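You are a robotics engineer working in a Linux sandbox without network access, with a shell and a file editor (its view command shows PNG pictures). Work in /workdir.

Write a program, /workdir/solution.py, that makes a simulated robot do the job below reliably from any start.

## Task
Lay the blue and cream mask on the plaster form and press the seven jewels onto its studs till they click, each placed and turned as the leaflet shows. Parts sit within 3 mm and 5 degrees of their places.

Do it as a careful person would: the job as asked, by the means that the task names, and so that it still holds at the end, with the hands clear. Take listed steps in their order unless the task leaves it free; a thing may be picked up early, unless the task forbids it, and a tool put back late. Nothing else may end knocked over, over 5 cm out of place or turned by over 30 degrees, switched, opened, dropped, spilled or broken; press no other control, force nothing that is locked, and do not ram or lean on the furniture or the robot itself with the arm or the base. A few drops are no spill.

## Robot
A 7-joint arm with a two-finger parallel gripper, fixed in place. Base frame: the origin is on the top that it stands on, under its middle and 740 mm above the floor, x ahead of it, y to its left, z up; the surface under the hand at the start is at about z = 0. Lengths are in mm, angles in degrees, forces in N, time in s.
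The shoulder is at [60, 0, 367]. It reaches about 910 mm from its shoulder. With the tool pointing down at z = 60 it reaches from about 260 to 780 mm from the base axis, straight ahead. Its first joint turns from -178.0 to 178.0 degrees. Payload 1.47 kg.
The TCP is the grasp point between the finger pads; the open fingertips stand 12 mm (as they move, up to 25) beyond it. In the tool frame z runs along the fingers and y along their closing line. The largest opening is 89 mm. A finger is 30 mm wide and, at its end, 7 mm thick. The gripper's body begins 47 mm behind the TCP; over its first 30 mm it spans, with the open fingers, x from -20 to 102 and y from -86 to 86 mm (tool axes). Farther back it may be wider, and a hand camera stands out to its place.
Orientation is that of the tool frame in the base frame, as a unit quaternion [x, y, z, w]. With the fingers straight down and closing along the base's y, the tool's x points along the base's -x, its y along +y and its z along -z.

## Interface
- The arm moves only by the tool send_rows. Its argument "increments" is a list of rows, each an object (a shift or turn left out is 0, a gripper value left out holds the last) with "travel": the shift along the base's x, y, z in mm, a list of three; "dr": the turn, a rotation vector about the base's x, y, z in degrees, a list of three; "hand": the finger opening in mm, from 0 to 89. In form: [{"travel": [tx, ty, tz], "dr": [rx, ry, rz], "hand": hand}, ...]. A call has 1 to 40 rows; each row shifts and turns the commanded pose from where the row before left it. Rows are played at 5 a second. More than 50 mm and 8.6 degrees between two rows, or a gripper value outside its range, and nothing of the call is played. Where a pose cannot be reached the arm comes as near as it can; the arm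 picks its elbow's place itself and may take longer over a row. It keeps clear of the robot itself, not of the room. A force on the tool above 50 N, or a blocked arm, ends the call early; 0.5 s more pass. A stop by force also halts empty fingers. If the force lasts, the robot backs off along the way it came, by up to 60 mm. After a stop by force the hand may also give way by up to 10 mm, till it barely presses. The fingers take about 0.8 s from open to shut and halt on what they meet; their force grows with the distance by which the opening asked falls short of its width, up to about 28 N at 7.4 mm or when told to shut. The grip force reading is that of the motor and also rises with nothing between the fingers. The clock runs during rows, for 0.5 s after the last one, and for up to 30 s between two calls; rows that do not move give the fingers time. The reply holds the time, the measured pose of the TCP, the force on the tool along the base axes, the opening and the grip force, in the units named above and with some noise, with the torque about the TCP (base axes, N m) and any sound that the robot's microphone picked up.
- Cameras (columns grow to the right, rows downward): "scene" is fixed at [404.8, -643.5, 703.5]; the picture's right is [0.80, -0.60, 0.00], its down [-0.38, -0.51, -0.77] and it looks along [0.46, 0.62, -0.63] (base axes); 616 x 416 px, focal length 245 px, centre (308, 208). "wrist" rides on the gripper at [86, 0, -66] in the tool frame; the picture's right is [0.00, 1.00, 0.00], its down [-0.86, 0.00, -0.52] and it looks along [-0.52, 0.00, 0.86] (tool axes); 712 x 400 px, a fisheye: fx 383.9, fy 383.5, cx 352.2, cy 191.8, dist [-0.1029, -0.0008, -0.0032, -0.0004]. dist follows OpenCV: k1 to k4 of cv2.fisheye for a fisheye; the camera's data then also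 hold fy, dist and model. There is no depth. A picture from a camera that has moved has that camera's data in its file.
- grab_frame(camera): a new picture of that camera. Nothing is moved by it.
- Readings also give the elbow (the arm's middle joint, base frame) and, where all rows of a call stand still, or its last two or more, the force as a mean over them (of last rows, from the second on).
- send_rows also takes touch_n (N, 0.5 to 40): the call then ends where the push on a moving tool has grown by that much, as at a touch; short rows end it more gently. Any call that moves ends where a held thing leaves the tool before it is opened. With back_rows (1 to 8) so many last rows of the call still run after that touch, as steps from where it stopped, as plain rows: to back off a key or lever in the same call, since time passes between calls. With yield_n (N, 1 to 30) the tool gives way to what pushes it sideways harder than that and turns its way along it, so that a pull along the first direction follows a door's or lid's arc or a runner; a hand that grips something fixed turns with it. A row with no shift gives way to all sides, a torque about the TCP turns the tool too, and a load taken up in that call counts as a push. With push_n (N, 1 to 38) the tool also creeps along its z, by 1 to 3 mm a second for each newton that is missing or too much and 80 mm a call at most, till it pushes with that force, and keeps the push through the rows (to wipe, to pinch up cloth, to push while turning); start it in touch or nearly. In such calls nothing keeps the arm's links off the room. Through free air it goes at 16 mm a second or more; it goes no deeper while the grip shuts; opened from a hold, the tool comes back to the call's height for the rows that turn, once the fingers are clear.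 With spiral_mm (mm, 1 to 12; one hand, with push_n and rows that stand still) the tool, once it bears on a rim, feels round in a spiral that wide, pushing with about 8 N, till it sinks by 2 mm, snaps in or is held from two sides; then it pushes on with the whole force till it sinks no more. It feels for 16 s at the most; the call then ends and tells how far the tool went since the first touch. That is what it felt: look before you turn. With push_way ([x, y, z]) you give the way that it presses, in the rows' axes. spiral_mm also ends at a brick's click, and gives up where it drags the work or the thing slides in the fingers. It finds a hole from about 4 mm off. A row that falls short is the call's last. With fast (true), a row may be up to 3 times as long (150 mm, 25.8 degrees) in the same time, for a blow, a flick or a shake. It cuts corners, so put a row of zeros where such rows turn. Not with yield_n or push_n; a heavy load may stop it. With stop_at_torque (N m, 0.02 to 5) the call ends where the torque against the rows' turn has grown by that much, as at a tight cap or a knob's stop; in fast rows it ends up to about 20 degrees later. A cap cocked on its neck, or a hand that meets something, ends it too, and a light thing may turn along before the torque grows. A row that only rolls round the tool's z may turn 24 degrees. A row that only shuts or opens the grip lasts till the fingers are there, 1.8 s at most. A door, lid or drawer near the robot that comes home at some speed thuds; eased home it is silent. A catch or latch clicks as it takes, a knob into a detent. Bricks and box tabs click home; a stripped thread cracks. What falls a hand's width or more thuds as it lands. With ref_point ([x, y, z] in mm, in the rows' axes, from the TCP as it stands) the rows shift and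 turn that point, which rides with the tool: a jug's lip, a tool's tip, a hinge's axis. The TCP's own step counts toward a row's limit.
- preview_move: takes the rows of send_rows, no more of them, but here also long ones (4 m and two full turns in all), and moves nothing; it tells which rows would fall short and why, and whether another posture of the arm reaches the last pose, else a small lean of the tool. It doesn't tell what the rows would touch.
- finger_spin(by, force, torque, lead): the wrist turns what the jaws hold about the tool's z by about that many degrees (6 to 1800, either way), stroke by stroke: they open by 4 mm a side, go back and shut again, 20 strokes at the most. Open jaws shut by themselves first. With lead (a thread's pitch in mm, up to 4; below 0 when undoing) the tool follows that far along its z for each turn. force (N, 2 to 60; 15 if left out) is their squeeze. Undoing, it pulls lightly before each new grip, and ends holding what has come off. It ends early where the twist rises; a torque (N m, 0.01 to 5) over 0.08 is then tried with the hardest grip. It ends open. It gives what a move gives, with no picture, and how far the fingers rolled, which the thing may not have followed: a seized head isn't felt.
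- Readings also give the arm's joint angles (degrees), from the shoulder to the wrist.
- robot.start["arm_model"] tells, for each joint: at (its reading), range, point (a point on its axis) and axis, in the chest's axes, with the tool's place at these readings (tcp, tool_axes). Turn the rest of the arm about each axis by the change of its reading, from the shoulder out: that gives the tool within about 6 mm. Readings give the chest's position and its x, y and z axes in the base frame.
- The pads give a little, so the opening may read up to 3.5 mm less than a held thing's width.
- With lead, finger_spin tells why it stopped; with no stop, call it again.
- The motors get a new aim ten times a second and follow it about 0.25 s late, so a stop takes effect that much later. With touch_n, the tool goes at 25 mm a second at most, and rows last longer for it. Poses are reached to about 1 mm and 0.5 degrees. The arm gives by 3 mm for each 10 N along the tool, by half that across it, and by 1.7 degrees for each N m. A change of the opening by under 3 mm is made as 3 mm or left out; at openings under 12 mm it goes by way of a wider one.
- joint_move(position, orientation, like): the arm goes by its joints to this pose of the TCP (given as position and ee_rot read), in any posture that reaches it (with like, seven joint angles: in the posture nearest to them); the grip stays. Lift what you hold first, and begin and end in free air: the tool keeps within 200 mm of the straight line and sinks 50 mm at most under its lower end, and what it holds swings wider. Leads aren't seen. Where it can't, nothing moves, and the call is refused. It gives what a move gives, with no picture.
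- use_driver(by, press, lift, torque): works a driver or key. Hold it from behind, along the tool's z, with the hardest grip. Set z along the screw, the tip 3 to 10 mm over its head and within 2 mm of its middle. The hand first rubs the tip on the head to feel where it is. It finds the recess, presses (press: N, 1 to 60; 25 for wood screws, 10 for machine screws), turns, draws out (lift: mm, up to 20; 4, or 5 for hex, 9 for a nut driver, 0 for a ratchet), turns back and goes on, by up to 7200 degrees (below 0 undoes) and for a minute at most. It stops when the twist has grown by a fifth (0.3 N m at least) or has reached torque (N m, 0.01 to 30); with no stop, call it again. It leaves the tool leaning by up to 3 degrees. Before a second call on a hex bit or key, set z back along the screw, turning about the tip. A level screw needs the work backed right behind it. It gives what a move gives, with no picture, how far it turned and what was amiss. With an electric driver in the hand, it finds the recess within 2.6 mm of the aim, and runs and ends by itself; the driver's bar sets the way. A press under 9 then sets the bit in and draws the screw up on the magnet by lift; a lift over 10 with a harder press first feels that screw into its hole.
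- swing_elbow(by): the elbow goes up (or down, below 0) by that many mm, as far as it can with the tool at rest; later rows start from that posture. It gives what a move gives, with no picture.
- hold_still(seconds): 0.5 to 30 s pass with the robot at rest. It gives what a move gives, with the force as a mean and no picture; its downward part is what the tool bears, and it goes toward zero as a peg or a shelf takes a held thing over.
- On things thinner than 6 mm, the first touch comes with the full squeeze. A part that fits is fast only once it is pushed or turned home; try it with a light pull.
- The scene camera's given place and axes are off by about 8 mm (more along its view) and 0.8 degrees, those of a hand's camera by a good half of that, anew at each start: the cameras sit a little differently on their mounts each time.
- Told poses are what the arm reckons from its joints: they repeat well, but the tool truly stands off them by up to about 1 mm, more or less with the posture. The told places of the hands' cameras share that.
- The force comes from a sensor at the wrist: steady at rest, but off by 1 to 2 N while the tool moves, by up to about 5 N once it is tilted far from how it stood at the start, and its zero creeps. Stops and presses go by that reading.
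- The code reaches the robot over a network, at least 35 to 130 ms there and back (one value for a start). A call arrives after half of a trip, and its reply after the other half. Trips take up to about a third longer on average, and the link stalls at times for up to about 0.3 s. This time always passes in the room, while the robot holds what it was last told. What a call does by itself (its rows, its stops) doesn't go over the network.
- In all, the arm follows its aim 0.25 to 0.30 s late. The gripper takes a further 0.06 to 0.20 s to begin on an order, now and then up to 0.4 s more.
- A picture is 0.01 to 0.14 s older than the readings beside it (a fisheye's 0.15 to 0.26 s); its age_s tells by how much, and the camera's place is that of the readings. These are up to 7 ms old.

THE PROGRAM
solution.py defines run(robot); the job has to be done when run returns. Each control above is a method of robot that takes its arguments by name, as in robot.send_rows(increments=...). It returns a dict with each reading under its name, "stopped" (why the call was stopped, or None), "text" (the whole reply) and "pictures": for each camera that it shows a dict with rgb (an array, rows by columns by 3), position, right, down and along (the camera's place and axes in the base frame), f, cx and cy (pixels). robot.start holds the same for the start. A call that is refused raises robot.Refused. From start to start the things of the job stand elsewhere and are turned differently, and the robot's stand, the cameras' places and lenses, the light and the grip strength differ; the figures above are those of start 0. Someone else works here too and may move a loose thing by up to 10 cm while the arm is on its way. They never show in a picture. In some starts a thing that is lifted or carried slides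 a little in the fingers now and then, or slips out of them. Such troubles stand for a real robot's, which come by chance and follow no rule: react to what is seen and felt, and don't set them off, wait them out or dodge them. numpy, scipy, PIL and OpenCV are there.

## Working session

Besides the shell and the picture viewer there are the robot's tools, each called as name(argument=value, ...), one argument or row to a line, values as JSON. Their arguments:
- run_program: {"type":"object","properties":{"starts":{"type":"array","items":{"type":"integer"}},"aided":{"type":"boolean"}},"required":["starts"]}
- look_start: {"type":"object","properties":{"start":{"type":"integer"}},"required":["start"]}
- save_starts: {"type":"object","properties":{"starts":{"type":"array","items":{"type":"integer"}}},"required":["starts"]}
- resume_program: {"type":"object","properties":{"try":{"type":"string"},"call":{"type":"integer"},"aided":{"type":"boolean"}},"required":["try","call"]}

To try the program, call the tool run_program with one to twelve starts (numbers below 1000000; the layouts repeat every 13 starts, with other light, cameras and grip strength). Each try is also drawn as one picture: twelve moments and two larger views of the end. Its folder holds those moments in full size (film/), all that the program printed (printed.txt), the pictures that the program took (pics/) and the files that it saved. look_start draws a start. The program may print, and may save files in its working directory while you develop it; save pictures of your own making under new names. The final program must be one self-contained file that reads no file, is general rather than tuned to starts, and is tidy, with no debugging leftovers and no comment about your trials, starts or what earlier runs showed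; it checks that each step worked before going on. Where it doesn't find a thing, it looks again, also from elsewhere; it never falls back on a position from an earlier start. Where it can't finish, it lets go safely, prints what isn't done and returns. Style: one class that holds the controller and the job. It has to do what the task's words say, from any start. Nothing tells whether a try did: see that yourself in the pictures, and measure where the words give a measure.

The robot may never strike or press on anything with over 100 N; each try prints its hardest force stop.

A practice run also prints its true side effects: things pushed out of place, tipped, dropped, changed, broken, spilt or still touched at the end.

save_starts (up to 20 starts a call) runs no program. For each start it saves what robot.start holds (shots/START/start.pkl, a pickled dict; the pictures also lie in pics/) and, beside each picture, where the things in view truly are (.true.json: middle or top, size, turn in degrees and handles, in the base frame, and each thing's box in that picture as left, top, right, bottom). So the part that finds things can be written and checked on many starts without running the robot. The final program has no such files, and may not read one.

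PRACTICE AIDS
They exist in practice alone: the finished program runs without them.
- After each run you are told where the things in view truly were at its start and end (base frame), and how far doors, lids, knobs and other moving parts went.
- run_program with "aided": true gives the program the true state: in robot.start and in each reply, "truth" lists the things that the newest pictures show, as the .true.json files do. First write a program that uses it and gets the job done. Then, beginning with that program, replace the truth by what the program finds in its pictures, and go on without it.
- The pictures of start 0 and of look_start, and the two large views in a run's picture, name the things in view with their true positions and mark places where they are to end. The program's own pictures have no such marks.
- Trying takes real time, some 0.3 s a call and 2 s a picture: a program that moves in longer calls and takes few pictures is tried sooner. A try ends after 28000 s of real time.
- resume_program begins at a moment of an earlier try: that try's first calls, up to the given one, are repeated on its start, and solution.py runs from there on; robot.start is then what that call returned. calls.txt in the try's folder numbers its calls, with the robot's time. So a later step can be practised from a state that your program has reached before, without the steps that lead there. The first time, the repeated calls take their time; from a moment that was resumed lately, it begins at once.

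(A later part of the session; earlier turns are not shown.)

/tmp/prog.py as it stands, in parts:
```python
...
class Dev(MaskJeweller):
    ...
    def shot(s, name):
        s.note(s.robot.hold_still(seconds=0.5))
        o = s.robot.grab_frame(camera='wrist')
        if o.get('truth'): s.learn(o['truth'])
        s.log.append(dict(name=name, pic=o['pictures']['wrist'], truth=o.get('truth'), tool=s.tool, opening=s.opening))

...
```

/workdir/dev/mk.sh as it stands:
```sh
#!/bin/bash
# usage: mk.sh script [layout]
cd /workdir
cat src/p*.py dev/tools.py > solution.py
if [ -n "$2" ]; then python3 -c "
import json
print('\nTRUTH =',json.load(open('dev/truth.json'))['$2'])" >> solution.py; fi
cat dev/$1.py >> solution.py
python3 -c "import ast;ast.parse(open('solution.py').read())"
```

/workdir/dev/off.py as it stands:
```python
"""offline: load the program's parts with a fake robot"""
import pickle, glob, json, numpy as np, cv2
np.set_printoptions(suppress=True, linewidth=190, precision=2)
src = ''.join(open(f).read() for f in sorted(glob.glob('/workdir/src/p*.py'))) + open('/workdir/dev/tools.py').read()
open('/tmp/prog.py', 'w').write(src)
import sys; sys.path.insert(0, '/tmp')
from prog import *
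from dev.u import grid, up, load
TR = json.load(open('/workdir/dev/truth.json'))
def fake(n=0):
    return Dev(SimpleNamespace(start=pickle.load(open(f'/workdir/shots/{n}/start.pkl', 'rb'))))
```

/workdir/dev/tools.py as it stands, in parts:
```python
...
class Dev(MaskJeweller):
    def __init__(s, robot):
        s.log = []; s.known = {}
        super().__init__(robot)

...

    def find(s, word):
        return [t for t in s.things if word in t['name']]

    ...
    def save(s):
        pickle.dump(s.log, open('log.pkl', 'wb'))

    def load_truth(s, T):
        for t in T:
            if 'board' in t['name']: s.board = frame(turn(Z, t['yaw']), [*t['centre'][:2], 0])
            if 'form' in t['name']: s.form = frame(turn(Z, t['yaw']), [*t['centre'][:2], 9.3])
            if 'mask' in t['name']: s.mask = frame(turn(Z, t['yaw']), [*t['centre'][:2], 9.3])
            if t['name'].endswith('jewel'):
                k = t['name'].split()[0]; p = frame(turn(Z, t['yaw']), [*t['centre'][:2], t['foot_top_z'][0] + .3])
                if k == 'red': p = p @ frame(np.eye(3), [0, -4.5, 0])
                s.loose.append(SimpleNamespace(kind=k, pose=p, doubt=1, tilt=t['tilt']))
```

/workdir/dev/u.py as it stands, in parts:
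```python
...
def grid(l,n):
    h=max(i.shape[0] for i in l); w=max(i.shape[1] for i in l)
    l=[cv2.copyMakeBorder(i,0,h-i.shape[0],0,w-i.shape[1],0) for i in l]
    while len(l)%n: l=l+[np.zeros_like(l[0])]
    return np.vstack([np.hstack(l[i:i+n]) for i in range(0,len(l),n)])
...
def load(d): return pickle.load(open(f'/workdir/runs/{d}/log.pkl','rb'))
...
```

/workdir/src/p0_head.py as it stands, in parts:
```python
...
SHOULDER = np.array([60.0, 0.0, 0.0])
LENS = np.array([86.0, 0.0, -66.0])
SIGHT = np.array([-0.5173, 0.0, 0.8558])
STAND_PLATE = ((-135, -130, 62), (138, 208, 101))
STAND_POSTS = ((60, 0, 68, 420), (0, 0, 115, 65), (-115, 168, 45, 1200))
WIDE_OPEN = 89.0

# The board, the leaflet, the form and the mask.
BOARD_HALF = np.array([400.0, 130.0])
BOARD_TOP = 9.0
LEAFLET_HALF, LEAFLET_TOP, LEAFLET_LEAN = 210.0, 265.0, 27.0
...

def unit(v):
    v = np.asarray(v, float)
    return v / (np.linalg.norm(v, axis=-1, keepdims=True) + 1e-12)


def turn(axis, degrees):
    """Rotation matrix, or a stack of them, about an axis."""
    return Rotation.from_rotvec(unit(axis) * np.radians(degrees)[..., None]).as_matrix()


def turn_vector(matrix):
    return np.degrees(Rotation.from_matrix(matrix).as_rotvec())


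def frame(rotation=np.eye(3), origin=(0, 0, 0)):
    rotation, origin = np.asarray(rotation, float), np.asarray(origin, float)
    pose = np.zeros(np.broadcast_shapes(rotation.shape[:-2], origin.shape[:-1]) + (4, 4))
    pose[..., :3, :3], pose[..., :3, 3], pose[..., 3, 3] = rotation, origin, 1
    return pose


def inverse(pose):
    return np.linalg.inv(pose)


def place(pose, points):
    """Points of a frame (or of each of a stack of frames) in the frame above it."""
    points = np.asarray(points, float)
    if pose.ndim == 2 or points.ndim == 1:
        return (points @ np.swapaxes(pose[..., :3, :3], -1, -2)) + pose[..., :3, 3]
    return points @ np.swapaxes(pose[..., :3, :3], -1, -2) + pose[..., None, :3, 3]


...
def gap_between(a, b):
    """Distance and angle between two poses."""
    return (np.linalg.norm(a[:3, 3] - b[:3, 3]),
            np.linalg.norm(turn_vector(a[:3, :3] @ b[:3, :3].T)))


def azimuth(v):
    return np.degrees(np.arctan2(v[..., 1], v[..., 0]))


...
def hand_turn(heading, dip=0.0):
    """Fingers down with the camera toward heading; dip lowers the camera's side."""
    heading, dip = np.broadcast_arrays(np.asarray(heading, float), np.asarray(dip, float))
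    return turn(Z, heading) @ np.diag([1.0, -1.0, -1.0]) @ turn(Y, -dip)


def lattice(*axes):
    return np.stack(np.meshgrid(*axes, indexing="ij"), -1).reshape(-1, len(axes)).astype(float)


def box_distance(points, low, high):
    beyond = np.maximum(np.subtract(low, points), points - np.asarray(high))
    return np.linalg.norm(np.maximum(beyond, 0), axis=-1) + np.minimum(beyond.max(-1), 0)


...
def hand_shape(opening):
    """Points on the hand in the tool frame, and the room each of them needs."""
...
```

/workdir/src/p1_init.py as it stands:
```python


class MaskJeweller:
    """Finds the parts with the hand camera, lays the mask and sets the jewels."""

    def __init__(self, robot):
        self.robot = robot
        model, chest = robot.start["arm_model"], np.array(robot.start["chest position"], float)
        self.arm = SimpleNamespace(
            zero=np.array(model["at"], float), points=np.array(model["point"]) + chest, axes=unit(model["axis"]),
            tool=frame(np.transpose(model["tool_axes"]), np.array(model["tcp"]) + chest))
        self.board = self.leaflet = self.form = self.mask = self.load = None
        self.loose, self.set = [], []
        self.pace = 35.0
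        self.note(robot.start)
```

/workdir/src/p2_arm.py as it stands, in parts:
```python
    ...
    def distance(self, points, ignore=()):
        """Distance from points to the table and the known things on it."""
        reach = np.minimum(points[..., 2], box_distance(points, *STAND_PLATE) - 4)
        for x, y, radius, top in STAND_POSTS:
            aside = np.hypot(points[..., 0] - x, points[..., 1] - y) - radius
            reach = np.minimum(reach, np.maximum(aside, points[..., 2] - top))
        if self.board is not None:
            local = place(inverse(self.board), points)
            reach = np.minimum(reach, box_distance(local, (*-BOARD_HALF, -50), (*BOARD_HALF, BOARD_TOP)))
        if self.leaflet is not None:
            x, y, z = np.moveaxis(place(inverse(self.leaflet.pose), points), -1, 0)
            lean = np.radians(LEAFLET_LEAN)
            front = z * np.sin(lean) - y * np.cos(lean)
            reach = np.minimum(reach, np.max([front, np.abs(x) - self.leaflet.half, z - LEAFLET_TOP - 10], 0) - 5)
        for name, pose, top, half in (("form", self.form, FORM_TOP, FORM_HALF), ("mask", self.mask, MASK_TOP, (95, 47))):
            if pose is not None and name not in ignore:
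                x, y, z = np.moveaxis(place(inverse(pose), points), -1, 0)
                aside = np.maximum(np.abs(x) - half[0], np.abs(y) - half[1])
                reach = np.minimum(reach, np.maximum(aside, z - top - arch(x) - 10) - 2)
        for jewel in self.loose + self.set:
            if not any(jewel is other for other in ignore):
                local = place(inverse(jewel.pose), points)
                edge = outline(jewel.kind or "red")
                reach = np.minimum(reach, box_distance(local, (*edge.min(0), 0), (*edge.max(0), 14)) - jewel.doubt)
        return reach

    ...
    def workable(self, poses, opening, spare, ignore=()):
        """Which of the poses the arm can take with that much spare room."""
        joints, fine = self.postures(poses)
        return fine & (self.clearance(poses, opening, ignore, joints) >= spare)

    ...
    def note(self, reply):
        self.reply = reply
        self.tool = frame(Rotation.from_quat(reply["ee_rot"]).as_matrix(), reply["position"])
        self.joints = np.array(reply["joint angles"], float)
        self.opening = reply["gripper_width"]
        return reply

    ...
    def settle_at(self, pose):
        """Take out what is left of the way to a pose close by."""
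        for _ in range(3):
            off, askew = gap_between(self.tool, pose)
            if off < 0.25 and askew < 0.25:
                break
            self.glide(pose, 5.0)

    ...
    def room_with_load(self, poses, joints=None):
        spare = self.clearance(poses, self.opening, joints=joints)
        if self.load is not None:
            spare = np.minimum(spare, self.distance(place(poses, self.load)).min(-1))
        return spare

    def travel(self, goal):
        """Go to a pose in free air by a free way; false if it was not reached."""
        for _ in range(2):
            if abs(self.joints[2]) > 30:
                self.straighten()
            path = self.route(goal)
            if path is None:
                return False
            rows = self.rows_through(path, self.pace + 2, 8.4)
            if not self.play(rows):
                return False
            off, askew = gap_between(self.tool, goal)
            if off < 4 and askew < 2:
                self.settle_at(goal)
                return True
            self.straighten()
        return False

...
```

run_program(
  starts=[5],
  aided=true,
)

```text
start 5: the program ran to its end; ended at 51 s after 43 calls; force stops 0; side effects: none; picture: runs/014_start5/film.png
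truly, at the start (base frame, mm): plaster face form middle [302.0, 231.0, 37.0], turned -77.0 degrees; blue and cream mask middle [14.0, 276.0, 32.0], turned 6.0 degrees; red teardrop jewel middle [666.0, 295.0, 13.0], turned 111.0 degrees; green pointed jewel middle [187.0, 185.0, 16.0], turned 144.0 degrees; green pointed jewel middle [435.0, 159.0, 13.0], turned 59.0 degrees; purple round jewel middle [554.0, 258.0, 16.0], turned -50.0 degrees; purple round jewel middle [402.0, 288.0, 16.0], turned 36.0 degrees; orange square jewel middle [506.0, 350.0, 16.0], turned -145.0 degrees; orange square jewel middle [589.0, 361.0, 16.0], turned -106.0 degrees
truly, at the end (base frame, mm): plaster face form middle [302.0, 231.0, 37.0], turned -77.0 degrees; blue and cream mask middle [50.0, 330.0, 32.0], turned -20.0 degrees; red teardrop jewel middle [666.0, 295.0, 13.0], turned 111.0 degrees; green pointed jewel middle [187.0, 185.0, 16.0], turned 144.0 degrees; green pointed jewel middle [435.0, 159.0, 13.0], turned 59.0 degrees; purple round jewel middle [554.0, 258.0, 16.0], turned -50.0 degrees; purple round jewel middle [402.0, 288.0, 16.0], turned 36.0 degrees; orange square jewel middle [506.0, 350.0, 16.0], turned -145.0 degrees; orange square jewel middle [589.0, 361.0, 16.0], turned -106.0 degrees; jewel project board middle [260.0, 295.0, 5.0], turned 0.0 degrees; jewel leaflet middle [269.0, 581.0, 133.0], turned 0.0 degrees
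True
[{'name': 'blue and cream mask', 'centre': [14.0, 276.0, 32.0], 'size': [190.0, 94.0, 47.0], 'yaw': 6.0, 'tilt': 0, 'foot_top_z': [9.0, 56.0]}]
True
down t 32.3 pos [11.5, 299.6, 72.2] F [0.2, 0.3, 0.1] T [-0.03, 0.03, 0.0] w 16.1 0.2 stop None {}
grip t 35.7 pos [11.5, 299.5, 72.1] F [0.1, 0.0, 0.0] T [0.01, 0.03, -0.01] w 4.8 25.7 stop None {}
[{'name': 'blue and cream mask', 'centre': [14.0, 276.0, 32.0], 'size': [190.0, 94.0, 47.0], 'yaw': 6.0, 'tilt': 0, 'foot_top_z': [9.0, 56.0]}]
lift t 38.6 pos [11.3, 298.3, 75.0] F [0.2, 0.0, -0.4] T [0.01, 0.03, -0.01] w 4.8 25.4 stop None {}
[{'name': 'blue and cream mask', 'centre': [13.0, 275.0, 35.0], 'size': [190.0, 94.0, 47.0], 'yaw': 6.0, 'tilt': 1, 'foot_top_z': [11.0, 60.0]}]
lift t 41.5 pos [11.5, 299.0, 97.2] F [-0.1, -0.1, 0.0] T [0.02, -0.01, -0.02] w 4.8 25.8 stop None {}
[{'name': 'blue and cream mask', 'centre': [14.0, 276.0, 57.0], 'size': [190.0, 94.0, 47.0], 'yaw': 6.0, 'tilt': 1, 'foot_top_z': [33.0, 82.0]}]
[{'name': 'blue and cream mask', 'centre': [50.0, 330.0, 56.0], 'size': [190.0, 94.0, 47.0], 'yaw': -20.0, 'tilt': 0, 'foot_top_z': [32.0, 80.0]}]
set t 46.5 pos [57.9, 351.6, 72.3] F [0.0, -0.2, -0.1] T [0.04, -0.01, 0.01] w 4.8 26.0 stop None {}
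[{'name': 'blue and cream mask', 'centre': [50.0, 330.0, 32.0], 'size': [190.0, 94.0, 47.0], 'yaw': -20.0, 'tilt': 0, 'foot_top_z': [9.0, 56.0]}]
```

```bash
cd /workdir
python3 - <<'E'
import json,numpy as np
p='/workdir/dev/truth.json'; T=json.load(open(p))
if not any('board' in t['name'] for t in T['5']):
    T['5'].append(dict(name='jewel project board',centre=[260,295,5],size=[800,260,9],yaw=0,tilt=0,foot_top_z=[0,9]))
    T['5'].append(dict(name='jewel leaflet',centre=[269,581,133],size=[420,193,265],yaw=0,tilt=0,foot_top_z=[0,265]))
    json.dump(T,open(p,'w'))
for k in sorted(T,key=int):
    B=[t for t in T[k] if 'board' in t['name']][0]; a=np.radians(B['yaw']); R=np.array([[np.cos(a),np.sin(a)],[-np.sin(a),np.cos(a)]])
    loc=lambda t:(R@(np.array(t['centre'][:2])-B['centre'][:2])).round().astype(int)
    print(k,B['centre'][:2],B['yaw'],'robot',loc(dict(centre=[0,0])),' '.join(f"{t['name'][:3] if 'leaf' not in t['name'] else 'LEAF'}{loc(t)}"+(f"y{t['yaw']-B['yaw']:.0f}" if 'leaf' in t['name'] else '') for t in T[k] if t is not B))
E
python3 - <<'E'
from dev.u import *
ims=[]
for n in list(range(0,28))+[1000,5001]:
    d=pickle.load(open(f'shots/{n}/start.pkl','rb')); ims.append(cv2.resize(d['pictures']['wrist']['rgb'][...,::-1],(356,200)))
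cv2.imwrite('pics/a.png',grid(ims,5))
E
```

```text
0 [295.0, 540.0] -90.0 robot [ 540 -295] pla[ 21 -46] blu[-225   39] red[276 154] gre[241 -28] gre[334 -64] pur[225  12] pur[ 44 110] ora[ 225 -128] ora[391  27] LEAF[ -3 276]y-4
1 [380.0, 289.0] 2.0 robot [-390 -276] pla[  40 -135] blu[-234   34] red[ 326 -129] gre[253 -69] gre[346 102] pur[277 107] pur[46  1] ora[330 -50] ora[136 -26] LEAF[-37 281]y-3
2 [366.0, 288.0] 2.0 robot [-376 -275] pla[  48 -116] blu[-247  -19] red[290  68] gre[406 -32] gre[199 -78] pur[ 327 -109] pur[218  56] ora[366  25] ora[273 161] LEAF[ 98 284]y0
3 [576.0, -284.0] -177.0 robot [ 560 -314] pla[ -27 -126] blu[-241   62] red[290   6] gre[ 77 -46] gre[215 -52] pur[ 103 -118] pur[211  86] ora[368   0] ora[321  80] LEAF[ 53 280]y-1
4 [310.0, 295.0] 0.0 robot [-310 -295] pla[  0 -36] blu[-229   73] red[293  62] gre[137 -26] gre[ 104 -118] pur[ -45 -161] pur[193 105] ora[368   8] ora[201 -91]
5 [260, 295] 0 robot [-260 -295] pla[ 42 -64] blu[-246  -19] red[406   0] gre[ -73 -110] gre[ 175 -136] pur[294 -37] pur[142  -7] ora[246  55] ora[329  66] LEAF[  9 286]y0
6 [285.0, -319.0] -88.0 robot [-329 -274] pla[ 15 -57] blu[-247  -20] red[ 304 -104] gre[320  40] gre[371 -60] pur[ 388 -108] pur[75 75] ora[315  99] ora[289  -1] LEAF[115 289]y0
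7 [592.0, 169.0] -135.0 robot [ 538 -299] pla[  1 -36] blu[-240   37] red[362  78] gre[  21 -121] gre[319  69] pur[269 -45] pur[61 98] ora[260  35] ora[ 153 -149] LEAF[ 77 265]y-5
8 [460.0, -51.0] -43.0 robot [-371 -276] pla[-27 -16] blu[-246  -19] red[358 -12] gre[ 336 -165] gre[269 150] pur[  50 -139] pur[138   6] ora[251 -12] ora[ 232 -164] LEAF[ 79 275]y0
9 [606.0, 197.0] -134.0 robot [ 563 -299] pla[-48 -42] blu[-246  -17] red[ 128 -128] gre[327  86] gre[ 192 -101] pur[ 290 -101] pur[127  93] ora[305  47] ora[396 -25] LEAF[ 89 252]y-3
10 [260.0, 295.0] 0.0 robot [-260 -295] pla[  0 -36] blu[-246  -19] red[397 -15] gre[ -37 -156] gre[322  49] pur[ 132 -139] pur[160 116] ora[ 254 -138] ora[ 146 -100]
11 [371.0, 300.0] 0.0 robot [-371 -300] pla[ -1 -36] blu[-252   56] red[275 110] gre[382 -75] gre[  33 -126] pur[ -25 -139] pur[ 78 112] ora[ 263 -129] ora[230 102] LEAF[ 30 263]y-4
12 [339.0, 280.0] 1.0 robot [-344 -274] pla[   0 -147] blu[-246  -19] red[404  -1] gre[-159 -102] gre[344  60] pur[ 297 -119] pur[-20  47] ora[107 -96] ora[172 -86] LEAF[-46 285]y3
```

View /workdir/pics/a.png

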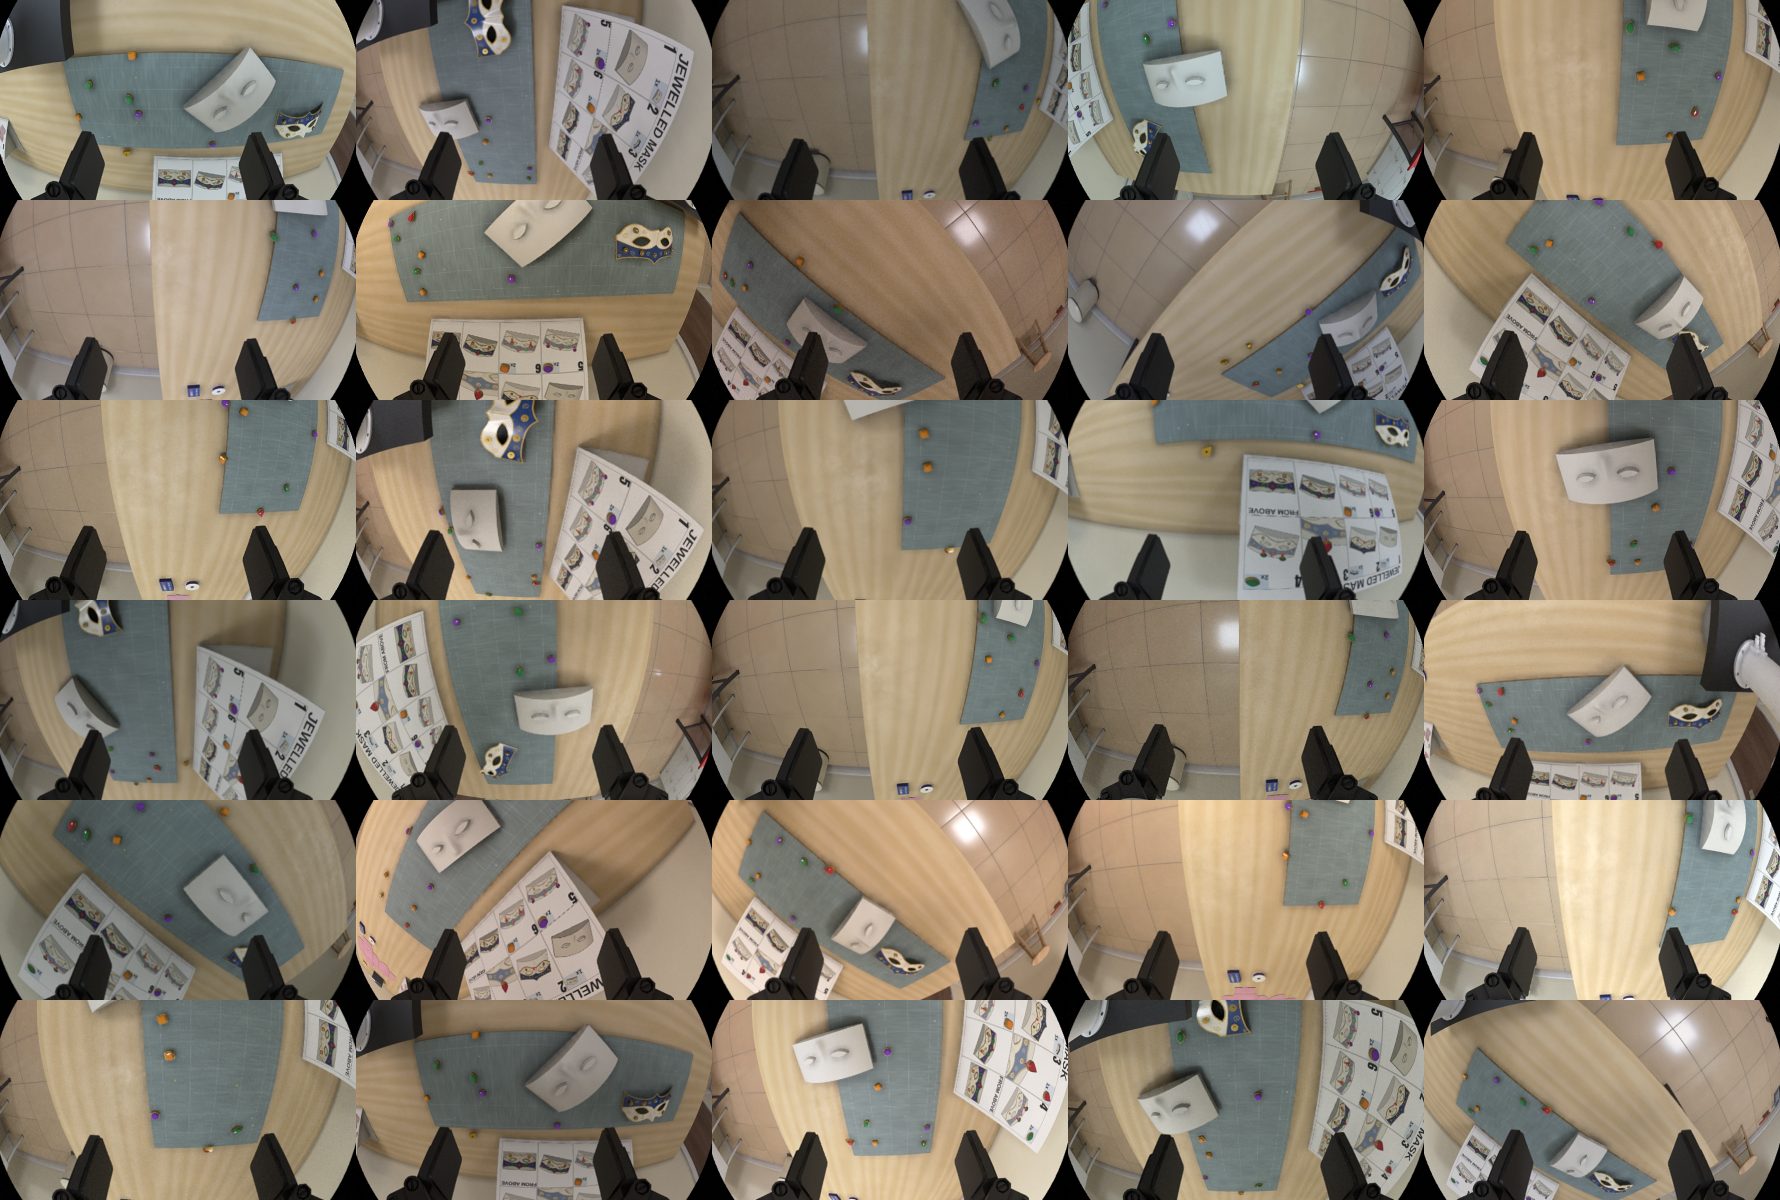

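```bash
cd /workdir && cat > src/p3_camera.py <<'E'

    # ------------------------------------------------------------------ the hand camera

    def snap(self):
        self.note(self.robot.hold_still(seconds=0.5))
        return self.view_of(self.robot.grab_frame(camera="wrist")["pictures"]["wrist"])

    def view_of(self, shot):
        """A picture with its camera, and the pixels that are neither lens rim nor hand."""
        axes = Rotation.from_matrix(np.transpose([shot["right"], shot["down"], shot["along"]])).as_matrix()
        view = SimpleNamespace(
            rgb=shot["rgb"].astype(np.float32), told=frame(axes, shot["position"]), dist=np.array(shot["dist"]),
            focus=np.array([shot["f"], shot["fy"]]), centre=np.array([shot["cx"], shot["cy"]]),
            tool=self.tool, maps=None)
        view.light = (view.rgb / 255) ** 2.2
        rows, columns = np.indices(view.rgb.shape[:2])
        view.seen = (np.hypot(columns - view.centre[0], rows - view.centre[1]) < 0.86 * shot["f"]).astype(np.float32)
        view.seen[[0, -1]] = 0
        points = hand_shape(self.opening)[0]
        for side in (1, -1):
            finger = points[(side * points[:, 1] > 0) & (points[:, 2] > -45)]
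            hull = cv2.convexHull(self.project(view, place(self.tool, finger)).astype(np.int32))
            cv2.fillConvexPoly(view.seen, hull, 0)
            cv2.polylines(view.seen, [hull], True, 0, 8 if self.calibrated else 50)
        return view

    def eye(self, view):
        return (view.told @ self.mount)[:3, 3]

    def project(self, view, points, mount=None):
        local = place(inverse(view.told @ (self.mount if mount is None else mount)), points)
        aside = np.hypot(local[..., 0], local[..., 1]) + 1e-9
        angle = np.minimum(np.arctan2(aside, local[..., 2]), 1.4)
        bent = angle * np.polyval([*view.dist[::-1], 1], angle ** 2)
        return view.centre + view.focus * local[..., :2] * (bent / aside)[..., None]

    def from_above(self, views, images, height, floor):
        """The images laid on a level plane, over the floor's grid of points; 0 where unseen."""
        points = floor + height * Z
        total, weights = 0, 1e-9
        for view, image in zip(views, images):
            pixels, sight = self.project(view, points), self.eye(view) - points
            weight = (sample(view.seen, pixels) > 0.99) * (sight[..., 2] / (sight ** 2).sum(-1) * 300) ** 3
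            for level in (STAND_PLATE[0][2], STAND_PLATE[1][2]):
                crossing = points + sight * (level - height) / sight[..., 2:]
                weight *= box_distance(crossing, *STAND_PLATE) > 10
            total, weights = total + sample(image, pixels) * weight[..., None], weights + weight
        return np.moveaxis(total / (weights[..., None] + 0.002), -1, 0).astype(np.float32)

    def viewpoints(self, target, distance, slants):
        """Workable tool poses that show the target from that far, at these slants from above."""
        side, slant = lattice(np.arange(-150, 151, 30), slants).T
        rotation = hand_turn(azimuth(target - SHOULDER) + side, slant - 31.15)
        poses = frame(rotation, target - rotation @ (LENS + distance * SIGHT))
        sight = target - (rotation @ SIGHT)[:, None] * np.linspace(45, distance, 8)[:, None]
        return poses[self.workable(poses, self.opening, 14) & (self.room_with_load(poses) >= 14)
                     & (self.distance(sight).min(1) > 0)]

    def look(self, target, distance, slants=(-30, -15, 0, 15, 30), others=()):
        """A picture of the target: from above, or from as unlike the other views as may be."""
        for farther in (1, 1.3, 1.7):
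            poses = self.viewpoints(target, distance * farther, slants)
            if not len(poses):
                continue
            sights = poses[:, :3, :3] @ SIGHT
            swing = np.linalg.norm(turn_vector(poses[:, :3, :3] @ self.tool[:3, :3].T), axis=1)
            merit = -np.degrees(np.arccos(np.clip(-sights[:, 2], -1, 1)))
            if others:
                merit = np.min([60 * np.linalg.norm(sights - other.told[:3, 2], axis=1)
                                + 12 * np.linalg.norm(poses[:, :3, 1] - other.told[:3, 0], axis=1)
                                for other in others], 0)
            for pose in poses[np.argsort(0.08 * swing - merit)][:4]:
                if self.travel(pose, exact=False):
                    return self.snap()
        return None

    def views_of(self, target, distance, count):
        views = []
        for _ in range(count):
            view = self.look(target, distance, others=views)
            views += [view] if view is not None else []
        return views
E
cat > src/p4_survey.py <<'E'

    # ------------------------------------------------------------------ finding the big things

    def overlook(self, target):
        """A picture of a spot from higher than anything on the table, and from near the robot."""
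        outward = (target - SHOULDER) * [1, 1, 0]
        span = np.linalg.norm(outward)
        back = span - np.clip(span, 330, 450)
        rotation = hand_turn(azimuth(outward), -31.15 - np.degrees(np.arctan2(back, OVERLOOK)))
        eye = SHOULDER + unit(outward) * (span - back) + OVERLOOK * Z
        self.travel(frame(rotation, eye - rotation @ LENS), exact=False)
        return self.snap()

    def place_board(self, views):
        """Fit the board, the least red of all large surfaces; false if none is in the pictures."""
        logs = [np.log(cv2.blur(view.rgb, (5, 5)) + 4) for view in views]
        lit = [(view.seen > 0) & (log[..., 1] > np.median(log[..., 1]) - 0.7) for view, log in zip(views, logs)]
        redness = [log[..., 0] - log[..., 1] for log in logs]
        least = np.percentile(np.concatenate([red[where] for red, where in zip(redness, lit)]), 2)
        images = [(np.clip((least + 0.085 - red) / 0.03, -1, 1) * where)[..., None] for red, where in zip(redness, lit)]
        floor = floor_grid(frame(origin=SHOULDER), (1100, 1100), 8)
        layers = self.from_above(views, images, BOARD_TOP, floor)

        def stencil(x, y):
            outside = np.maximum(np.abs(x) - BOARD_HALF[0], np.abs(y) - BOARD_HALF[1])
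            return [np.clip(-outside / 4, -1, 1) * (outside < 50)]

        pose, score = best_spot(layers, floor, stencil, 490, np.arange(0, 180, 3))
        if score < 15000:
            return False
        pose, _ = best_spot(layers, floor, stencil, 490, azimuth(pose[:3, 0]) + np.arange(-2, 2.1, 0.5))
        self.board = pose @ frame(turn(Z, 180 * (pose[:3, 1] @ pose[:3, 3] < 0)))
        inside = place(self.board, lattice(np.arange(-380, 381, 10), np.arange(-110, 111, 10), (BOARD_TOP,)))
        colours = []
        for view, image in zip(views, images):
            pixels = self.project(view, inside)
            colours.append(sample(view.rgb, pixels)[sample(image, pixels)[:, 0] > 0.5])
        self.white = np.median(np.vstack(colours), 0)
        return True

    def find_board(self):
        """Find the board and take pictures that cover it."""
        views, facing = [self.view_of(self.robot.start["pictures"]["wrist"])], azimuth(self.tool[:3, 3] - SHOULDER)
        for swing in (0, 60, -60, 120, -120, 180):
            if self.place_board(views):
                break
            views.append(self.overlook(SHOULDER + turn(Z, facing + swing) @ (500 * X)))
        for _ in range(3):
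            if self.board is None:
                raise Unfinished("the board was not found")
            before = self.board
            self.overview = self.cover_board()
            self.place_board(views + self.overview)
            if gap_between(before, self.board)[0] < 120:
                break

    def cover_board(self):
        spots = place(self.board, np.outer((-290, 0, 290), X))
        if np.linalg.norm(spots[0] - self.tool[:3, 3]) > np.linalg.norm(spots[-1] - self.tool[:3, 3]):
            spots = spots[::-1]
        return [self.overlook(spot) for spot in spots]
E
python3 - <<'E'
p='/workdir/src/p0_head.py'; s=open(p).read()
s=s.replace('WIDE_OPEN = 89.0\n','WIDE_OPEN = 89.0\nOVERLOOK = 470.0\n')
s=s.replace('''def unit(v):''','''class Unfinished(Exception):
    """A step that cannot be done."""


def unit(v):''',1)
s+='''

def sample(image, pixels):
    """An image's values between its pixels; 0 outside it."""
    pixels = np.asarray(pixels, np.float32)
    flat = pixels.reshape(-1, 2)
    flat = np.resize(flat, (len(flat) // 1000 + 1, 1000, 2))
    values = cv2.remap(image, flat, None, cv2.INTER_LINEAR).reshape(-1, *image.shape[2:])
    return values[:pixels.size // 2].reshape(pixels.shape[:-1] + image.shape[2:])


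def floor_grid(pose, half, cell):
    """Rows and columns of points on the table, along a pose's axes."""
    x, y = np.meshgrid(*(np.arange(-reach, reach + 1, cell) for reach in half))
    return place(frame(turn(Z, azimuth(pose[:3, 0])), pose[:3, 3] * [1, 1, 0]), np.stack([x, y, 0 * x], -1))


def best_spot(layers, floor, stencil, radius, yaws):
    """The level pose where a stencil fits the layers best, and its score in square mm."""
    across, down = floor[0, 1] - floor[0, 0], floor[1, 0] - floor[0, 0]
    cell = np.linalg.norm(across)
    steps = np.arange(-int(radius / cell), int(radius / cell) + 1)
    offsets = steps[None, :, None] * across + steps[:, None, None] * down
    best = (None, -np.inf)
    for yaw in yaws:
        x, y, _ = np.moveaxis(offsets @ turn(Z, yaw), -1, 0)
        score = sum(cv2.filter2D(layer, -1, np.float32(kernel), borderType=cv2.BORDER_CONSTANT)
                    for layer, kernel in zip(layers, stencil(x, y))) * cell ** 2
        if score.max() > best[1]:
            best = (frame(turn(Z, yaw), floor[np.unravel_index(score.argmax(), score.shape)]), score.max())
    return best
'''
open(p,'w').write(s)
p='/workdir/src/p1_init.py'; s=open(p).read()
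s=s.replace("        self.pace = 35.0\n","        self.mount, self.calibrated, self.white, self.overview = np.eye(4), False, None, []\n        self.pace = 35.0\n")
open(p,'w').write(s)
p='/workdir/src/p2_arm.py'; s=open(p).read()
s=s.replace("def travel(self, goal):","def travel(self, goal, exact=True):").replace("""                self.settle_at(goal)
                return True""","""                if exact:
                    self.settle_at(goal)
                return True""")
s=s.replace("""        if self.leaflet is not None:
            x, y, z""","""        if self.leaflet is None:
            reach = np.minimum(reach, points[..., 2] - LEAFLET_TOP)
        else:
            x, y, z""")
open(p,'w').write(s)
E
cat > /tmp/t.py <<'E'
from dev.off import *
for n in list(range(28))+[1000,5001]:
    s=fake(n); t0=time.time(); v=s.view_of(s.robot.start['pictures']['wrist']); ok=s.place_board([v])
    B=[t for t in TR[str(n%13)] if 'board' in t['name']][0]; T=frame(turn(Z,B['yaw']),[*B['centre'][:2],0])
    if ok: d=inverse(T)@s.board; print(n,d[:2,3].round(),azimuth(d[:3,0]).round(1),s.white,round(time.time()-t0,1))
    else: print(n,'none')
E
dev/py /tmp/t.py
```

```text
0 [ 8. -7.] 0.5 [100.41 116.84 117.62] 0.2
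1 [-12.  -5.] -0.5 [103.96 112.41 117.  ] 0.2
2 [250.   3.] -15.0 [71.93 82.97 85.12] 0.2
3 [-0.  0.] -0.0 [ 94.2  113.01 114.56] 0.2
4 [ -6. -11.] 1.5 [101.42 110.02 106.62] 0.2
5 [ 12. -11.] 0.5 [100.67 113.59 120.7 ] 0.2
6 [5. 3.] 0.5 [104.51 108.99  99.91] 0.2
7 [ 4. -8.] -0.5 [81.59 82.73 79.94] 0.2
8 [ 9. -4.] -0.0 [ 80.96  93.16 100.34] 0.2
9 [11.  2.] -0.5 [105.03 113.76 111.22] 0.2
10 [-4. -3.] 0.5 [106.82 120.08 120.01] 0.2
11 [-11.  -8.] -0.5 [119.85 126.14 123.03] 0.2
12 [-11.  -4.] 1.5 [ 99.73 110.18 108.33] 0.2
13 [8. 1.] -0.5 [ 94.5  109.37 113.15] 0.2
14 [4. 3.] -0.5 [ 98.01 105.28 103.79] 0.2
15 [-14.  -4.] -0.0 [ 90.65 101.65 103.  ] 0.2
16 [24.  7.] -0.0 [102.04 111.41 107.71] 0.2
17 [-6.  5.] 0.5 [106.76 119.2  116.94] 0.2
18 [-4. -3.] -2.5 [ 91.27 102.63 100.4 ] 0.2
19 [-3.  3.] -0.5 [106.67 115.02 112.55] 0.2
20 [-2. -2.] 0.5 [77.91 89.3  89.34] 0.2
21 [4. 2.] -0.0 [122.96 124.54 120.36] 0.2
22 [-1. -9.] -0.0 [118.   120.39 113.  ] 0.2
23 [  4. -11.] 0.5 [128.93 135.16 127.07] 0.2
24 [437. -16.] 1.0 [135.   153.25 155.83] 0.2
25 [5. 4.] -0.5 [104.62 116.08 114.58] 0.2
26 [  8. -15.] 0.5 [81.05 86.78 84.01] 0.2
27 [-4.  3.] -0.5 [131.85 140.92 139.87] 0.2
1000 [-3.  4.] 0.5 [107.2  119.09 116.07] 0.2
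5001 [-1.  2.] -1.5 [100.   111.39 113.06] 0.2
```

```bash
cd /workdir && df -h . | tail -1 && python3 - <<'E'
p='/workdir/src/p4_survey.py'; s=open(p).read()
a=s.index('        logs = [np.log'); b=s.index('        floor = floor_grid(frame(origin=SHOULDER)')
s=s[:a]+'''        logs = [np.log(cv2.blur(view.rgb, (5, 5)) + 4) for view in views]
        lit = [(view.seen > 0) & (log[..., 1] > np.median(log[..., 1]) - 0.7) for view, log in zip(views, logs)]
        tints = [log[..., [0, 2]] - log[..., 1:2] for log in logs]
        pool = np.vstack([tint[where] for tint, where in zip(tints, lit)])
        own = np.median(pool[pool[:, 0] < np.percentile(pool[:, 0], 5)], 0)
        images = [(np.clip((0.1 - np.linalg.norm(tint - own, axis=-1)) / 0.03, -1, 1) * where)[..., None]
                  for tint, where in zip(tints, lit)]
'''+s[b:]
open(p,'w').write(s)
p='/workdir/dev/tools.py'; s=open(p).read()
s=s.replace("        s.log = []; s.known = {}\n","        s.log = []; s.known = {}; s.tag = ''; s.things = []\n")
s=s.replace("    def find(s, word):","""    def view_of(s, shot):
        if s.log is not None:
            s.log.append(dict(name=s.tag, pic=shot, tool=s.tool, opening=s.opening, truth=s.things, t=s.reply['time']))
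        return super().view_of(shot)

    def find(s, word):""")
s=s.replace("            if 'form' in t['name']:","""            if 'leaflet' in t['name']: s.leaflet = SimpleNamespace(pose=frame(turn(Z, t['yaw']), [*t['centre'][:2], 0]) @ frame(origin=[0, -96, 0]), half=210)
            if 'form' in t['name']:""")
open(p,'w').write(s)
E
dev/py /tmp/t.py | awk '{printf "%s | ", $0}'; cat > dev/x5.py <<'E'


def run(robot):
    s = Dev(robot)
    try:
        s.tag = 'over'; s.find_board(); print(s.board[:3, 3], azimuth(s.board[:3, 0]), s.white)
        T = min(ALL.values(), key=lambda T: min(np.linalg.norm(np.subtract(t['centre'], u['centre'])) for t in T for u in s.things if u['name'] == t['name'] and 'jewel ' not in u['name']))
        s.load_truth(T)
        if s.leaflet is None: s.leaflet = SimpleNamespace(pose=s.board @ frame(origin=[0, 175, 0]), half=330)
        s.tag = 'form'; print(len(s.views_of(place(s.form, [0, 0, 30]), 230, 4)))
        s.tag = 'mask'; print(len(s.views_of(place(s.mask, [0, 0, 25]), 220, 3)))
        for t in T:
            if t['name'].endswith('jewel'):
                s.tag = json.dumps(t); print(len(s.views_of(np.array(t['centre'], float), 165, 3)), end=' ')
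    finally:
        s.save()
E
dev/mk.sh x5; python3 -c "
import json
print('ALL =',json.load(open('dev/truth.json')))" >> solution.py
```

```text
/dev/vda        252G  1.7G   80G   3% /
0 [ 8. -7.] 0.5 [100.69 117.03 118.11] 0.4 | 1 [-12.  -5.] -1.0 [103.99 112.56 117.24] 0.3 | 2 [242.   4.] -15.0 [71.73 82.64 85.12] 0.3 | 3 [-0.  0.] -0.0 [ 94.33 113.08 114.59] 0.3 | 4 [ -6. -11.] 1.5 [101.46 110.06 106.66] 0.3 | 5 [12. -3.] -1.0 [100.94 113.84 120.96] 0.3 | 6 [5. 3.] 0.5 [105.34 109.66 100.5 ] 0.3 | 7 [ 4. -8.] -0.5 [81.81 83.07 80.02] 0.3 | 8 [ 9. -4.] -0.0 [ 81.2   93.46 100.53] 0.3 | 9 [ 5. -4.] -0.5 [106.44 114.88 112.72] 0.3 | 10 [-4. -3.] 0.5 [106.87 120.16 120.12] 0.3 | 11 [-11.  -8.] -0.5 [120.06 126.33 123.07] 0.3 | 12 [-11.  -4.] 1.5 [ 99.74 110.18 108.34] 0.3 | 13 [8. 1.] -0.5 [ 94.66 109.47 113.25] 0.3 | 14 [-4. -5.] 1.0 [ 98.   105.12 103.63] 0.3 | 15 [-14.  -4.] -0.0 [ 90.72 101.79 103.03] 0.3 | 16 [24.  7.] -0.0 [102.14 111.7  107.91] 0.3 | 17 [-6.  5.] 0.5 [106.93 119.31 117.04] 0.3 | 18 [-4. -3.] -2.0 [ 91.1  102.52 100.04] 0.3 | 19 [-3.  3.] -0.5 [107.57 115.4  112.98] 0.3 | 20 [-2. -2.] 0.5 [78.12 89.44 89.5 ] 0.3 | 21 [4. 2.] -0.0 [122.99 124.64 120.43] 0.3 | 22 [-1. -9.] -0.0 [118.34 120.7  113.22] 0.3 | 23 [  4. -11.] 0.5 [128.97 135.21 127.21] 0.3 | 24 [437. -16.] 1.0 [135.   153.3  155.84] 0.3 | 25 [5. 4.] -0.5 [104.64 116.08 114.61] 0.3 | 26 [  8. -15.] 0.5 [81.13 86.93 84.18] 0.3 | 27 [-4.  3.] -0.5 [131.98 141.03 140.02] 0.3 | 1000 [-3.  4.] 0.5 [107.25 119.28 116.28] 0.3 | 5001 [-1.  2.] -1.5 [100.23 111.62 113.35] 0.3 | 
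```

run_program(
  starts=[2,24,8],
  aided=true,
)

```text
start 2: the program ran to its end; ended at 262 s after 128 calls; force stops 0; side effects: none; picture: runs/015_start2/film.png
truly, at the start (base frame, mm): plaster face form middle [418.0, 174.0, 37.0], turned -147.0 degrees; blue and cream mask middle [120.0, 260.0, 32.0], turned 8.0 degrees; red teardrop jewel middle [653.0, 366.0, 16.0], turned -45.0 degrees; green pointed jewel middle [773.0, 270.0, 13.0], turned 18.0 degrees; green pointed jewel middle [568.0, 217.0, 16.0], turned -37.0 degrees; purple round jewel middle [697.0, 190.0, 16.0], turned -170.0 degrees; purple round jewel middle [582.0, 352.0, 16.0], turned -124.0 degrees; orange square jewel middle [731.0, 326.0, 16.0], turned 174.0 degrees; orange square jewel middle [633.0, 458.0, 8.0], turned 99.0 degrees
truly, at the end (base frame, mm): plaster face form middle [418.0, 174.0, 37.0], turned -147.0 degrees; blue and cream mask middle [120.0, 260.0, 32.0], turned 8.0 degrees; red teardrop jewel middle [653.0, 366.0, 16.0], turned -45.0 degrees; green pointed jewel middle [773.0, 270.0, 13.0], turned 18.0 degrees; green pointed jewel middle [568.0, 217.0, 16.0], turned -37.0 degrees; purple round jewel middle [697.0, 190.0, 16.0], turned -170.0 degrees; purple round jewel middle [582.0, 352.0, 16.0], turned -124.0 degrees; orange square jewel middle [731.0, 326.0, 16.0], turned 174.0 degrees; orange square jewel middle [633.0, 458.0, 8.0], turned 99.0 degrees; jewel leaflet middle [454.0, 575.0, 133.0], turned 2.0 degrees; jewel project board middle [366.0, 288.0, 5.0], turned 2.0 degrees
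[368. 292.   0.] 1.9999999999949993 [72.67 83.39 86.09]
4
3
3 3 3 3 3 3 3

start 24: the program ran to its end; ended at 249 s after 120 calls; force stops 0; side effects: none; picture: runs/015_start24/film.png
truly, at the start (base frame, mm): plaster face form middle [370.0, 264.0, 37.0], turned 0.0 degrees; blue and cream mask middle [119.0, 356.0, 32.0], turned -14.0 degrees; red teardrop jewel middle [646.0, 410.0, 16.0], turned 11.0 degrees; green pointed jewel middle [753.0, 225.0, 16.0], turned -102.0 degrees; green pointed jewel middle [404.0, 174.0, 16.0], turned 137.0 degrees; purple round jewel middle [346.0, 161.0, 11.0], turned 26.0 degrees; purple round jewel middle [450.0, 412.0, 16.0], turned 76.0 degrees; orange square jewel middle [634.0, 171.0, 16.0], turned -129.0 degrees; orange square jewel middle [601.0, 402.0, 16.0], turned 23.0 degrees; jewel project board middle [371.0, 300.0, 5.0], turned 0.0 degrees
truly, at the end (base frame, mm): plaster face form middle [370.0, 264.0, 37.0], turned 0.0 degrees; blue and cream mask middle [119.0, 356.0, 32.0], turned -14.0 degrees; red teardrop jewel middle [646.0, 410.0, 16.0], turned 11.0 degrees; green pointed jewel middle [753.0, 225.0, 16.0], turned -102.0 degrees; green pointed jewel middle [404.0, 174.0, 16.0], turned 137.0 degrees; purple round jewel middle [346.0, 161.0, 11.0], turned 26.0 degrees; purple round jewel middle [450.0, 412.0, 16.0], turned 76.0 degrees; orange square jewel middle [634.0, 171.0, 16.0], turned -129.0 degrees; orange square jewel middle [601.0, 402.0, 16.0], turned 23.0 degrees; jewel leaflet middle [401.0, 562.0, 133.0], turned -4.0 degrees; jewel project board middle [371.0, 300.0, 5.0], turned 0.0 degrees
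[368. 308.   0.] -0.9999999999989999 [111.1  126.07 128.83]
4
3
3 3 3 3 3 3 3

start 8: the program ran to its end; ended at 220 s after 109 calls; force stops 0; side effects: none; picture: runs/015_start8/film.png
truly, at the start (base frame, mm): plaster face form middle [429.0, -44.0, 37.0], turned 121.0 degrees; blue and cream mask middle [267.0, 103.0, 32.0], turned -37.0 degrees; red teardrop jewel middle [713.0, -304.0, 16.0], turned -141.0 degrees; green pointed jewel middle [593.0, -401.0, 8.0], turned 109.0 degrees; green pointed jewel middle [759.0, -125.0, 8.0], turned -64.0 degrees; purple round jewel middle [402.0, -187.0, 11.0], turned 8.0 degrees; purple round jewel middle [565.0, -141.0, 16.0], turned 22.0 degrees; orange square jewel middle [635.0, -231.0, 16.0], turned -97.0 degrees; orange square jewel middle [518.0, -329.0, 8.0], turned 18.0 degrees
truly, at the end (base frame, mm): plaster face form middle [429.0, -44.0, 37.0], turned 121.0 degrees; blue and cream mask middle [267.0, 103.0, 32.0], turned -37.0 degrees; red teardrop jewel middle [713.0, -304.0, 16.0], turned -141.0 degrees; green pointed jewel middle [593.0, -401.0, 8.0], turned 109.0 degrees; green pointed jewel middle [759.0, -125.0, 8.0], turned -64.0 degrees; purple round jewel middle [402.0, -187.0, 11.0], turned 8.0 degrees; purple round jewel middle [565.0, -141.0, 16.0], turned 22.0 degrees; orange square jewel middle [635.0, -231.0, 16.0], turned -97.0 degrees; orange square jewel middle [518.0, -329.0, 8.0], turned 18.0 degrees; jewel project board middle [460.0, -51.0, 5.0], turned -43.0 degrees
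[456. -44.   0.] -43.00000000045505 [ 84.86  97.21 104.97]
4
3
3 3 3 3 3 3 3
```

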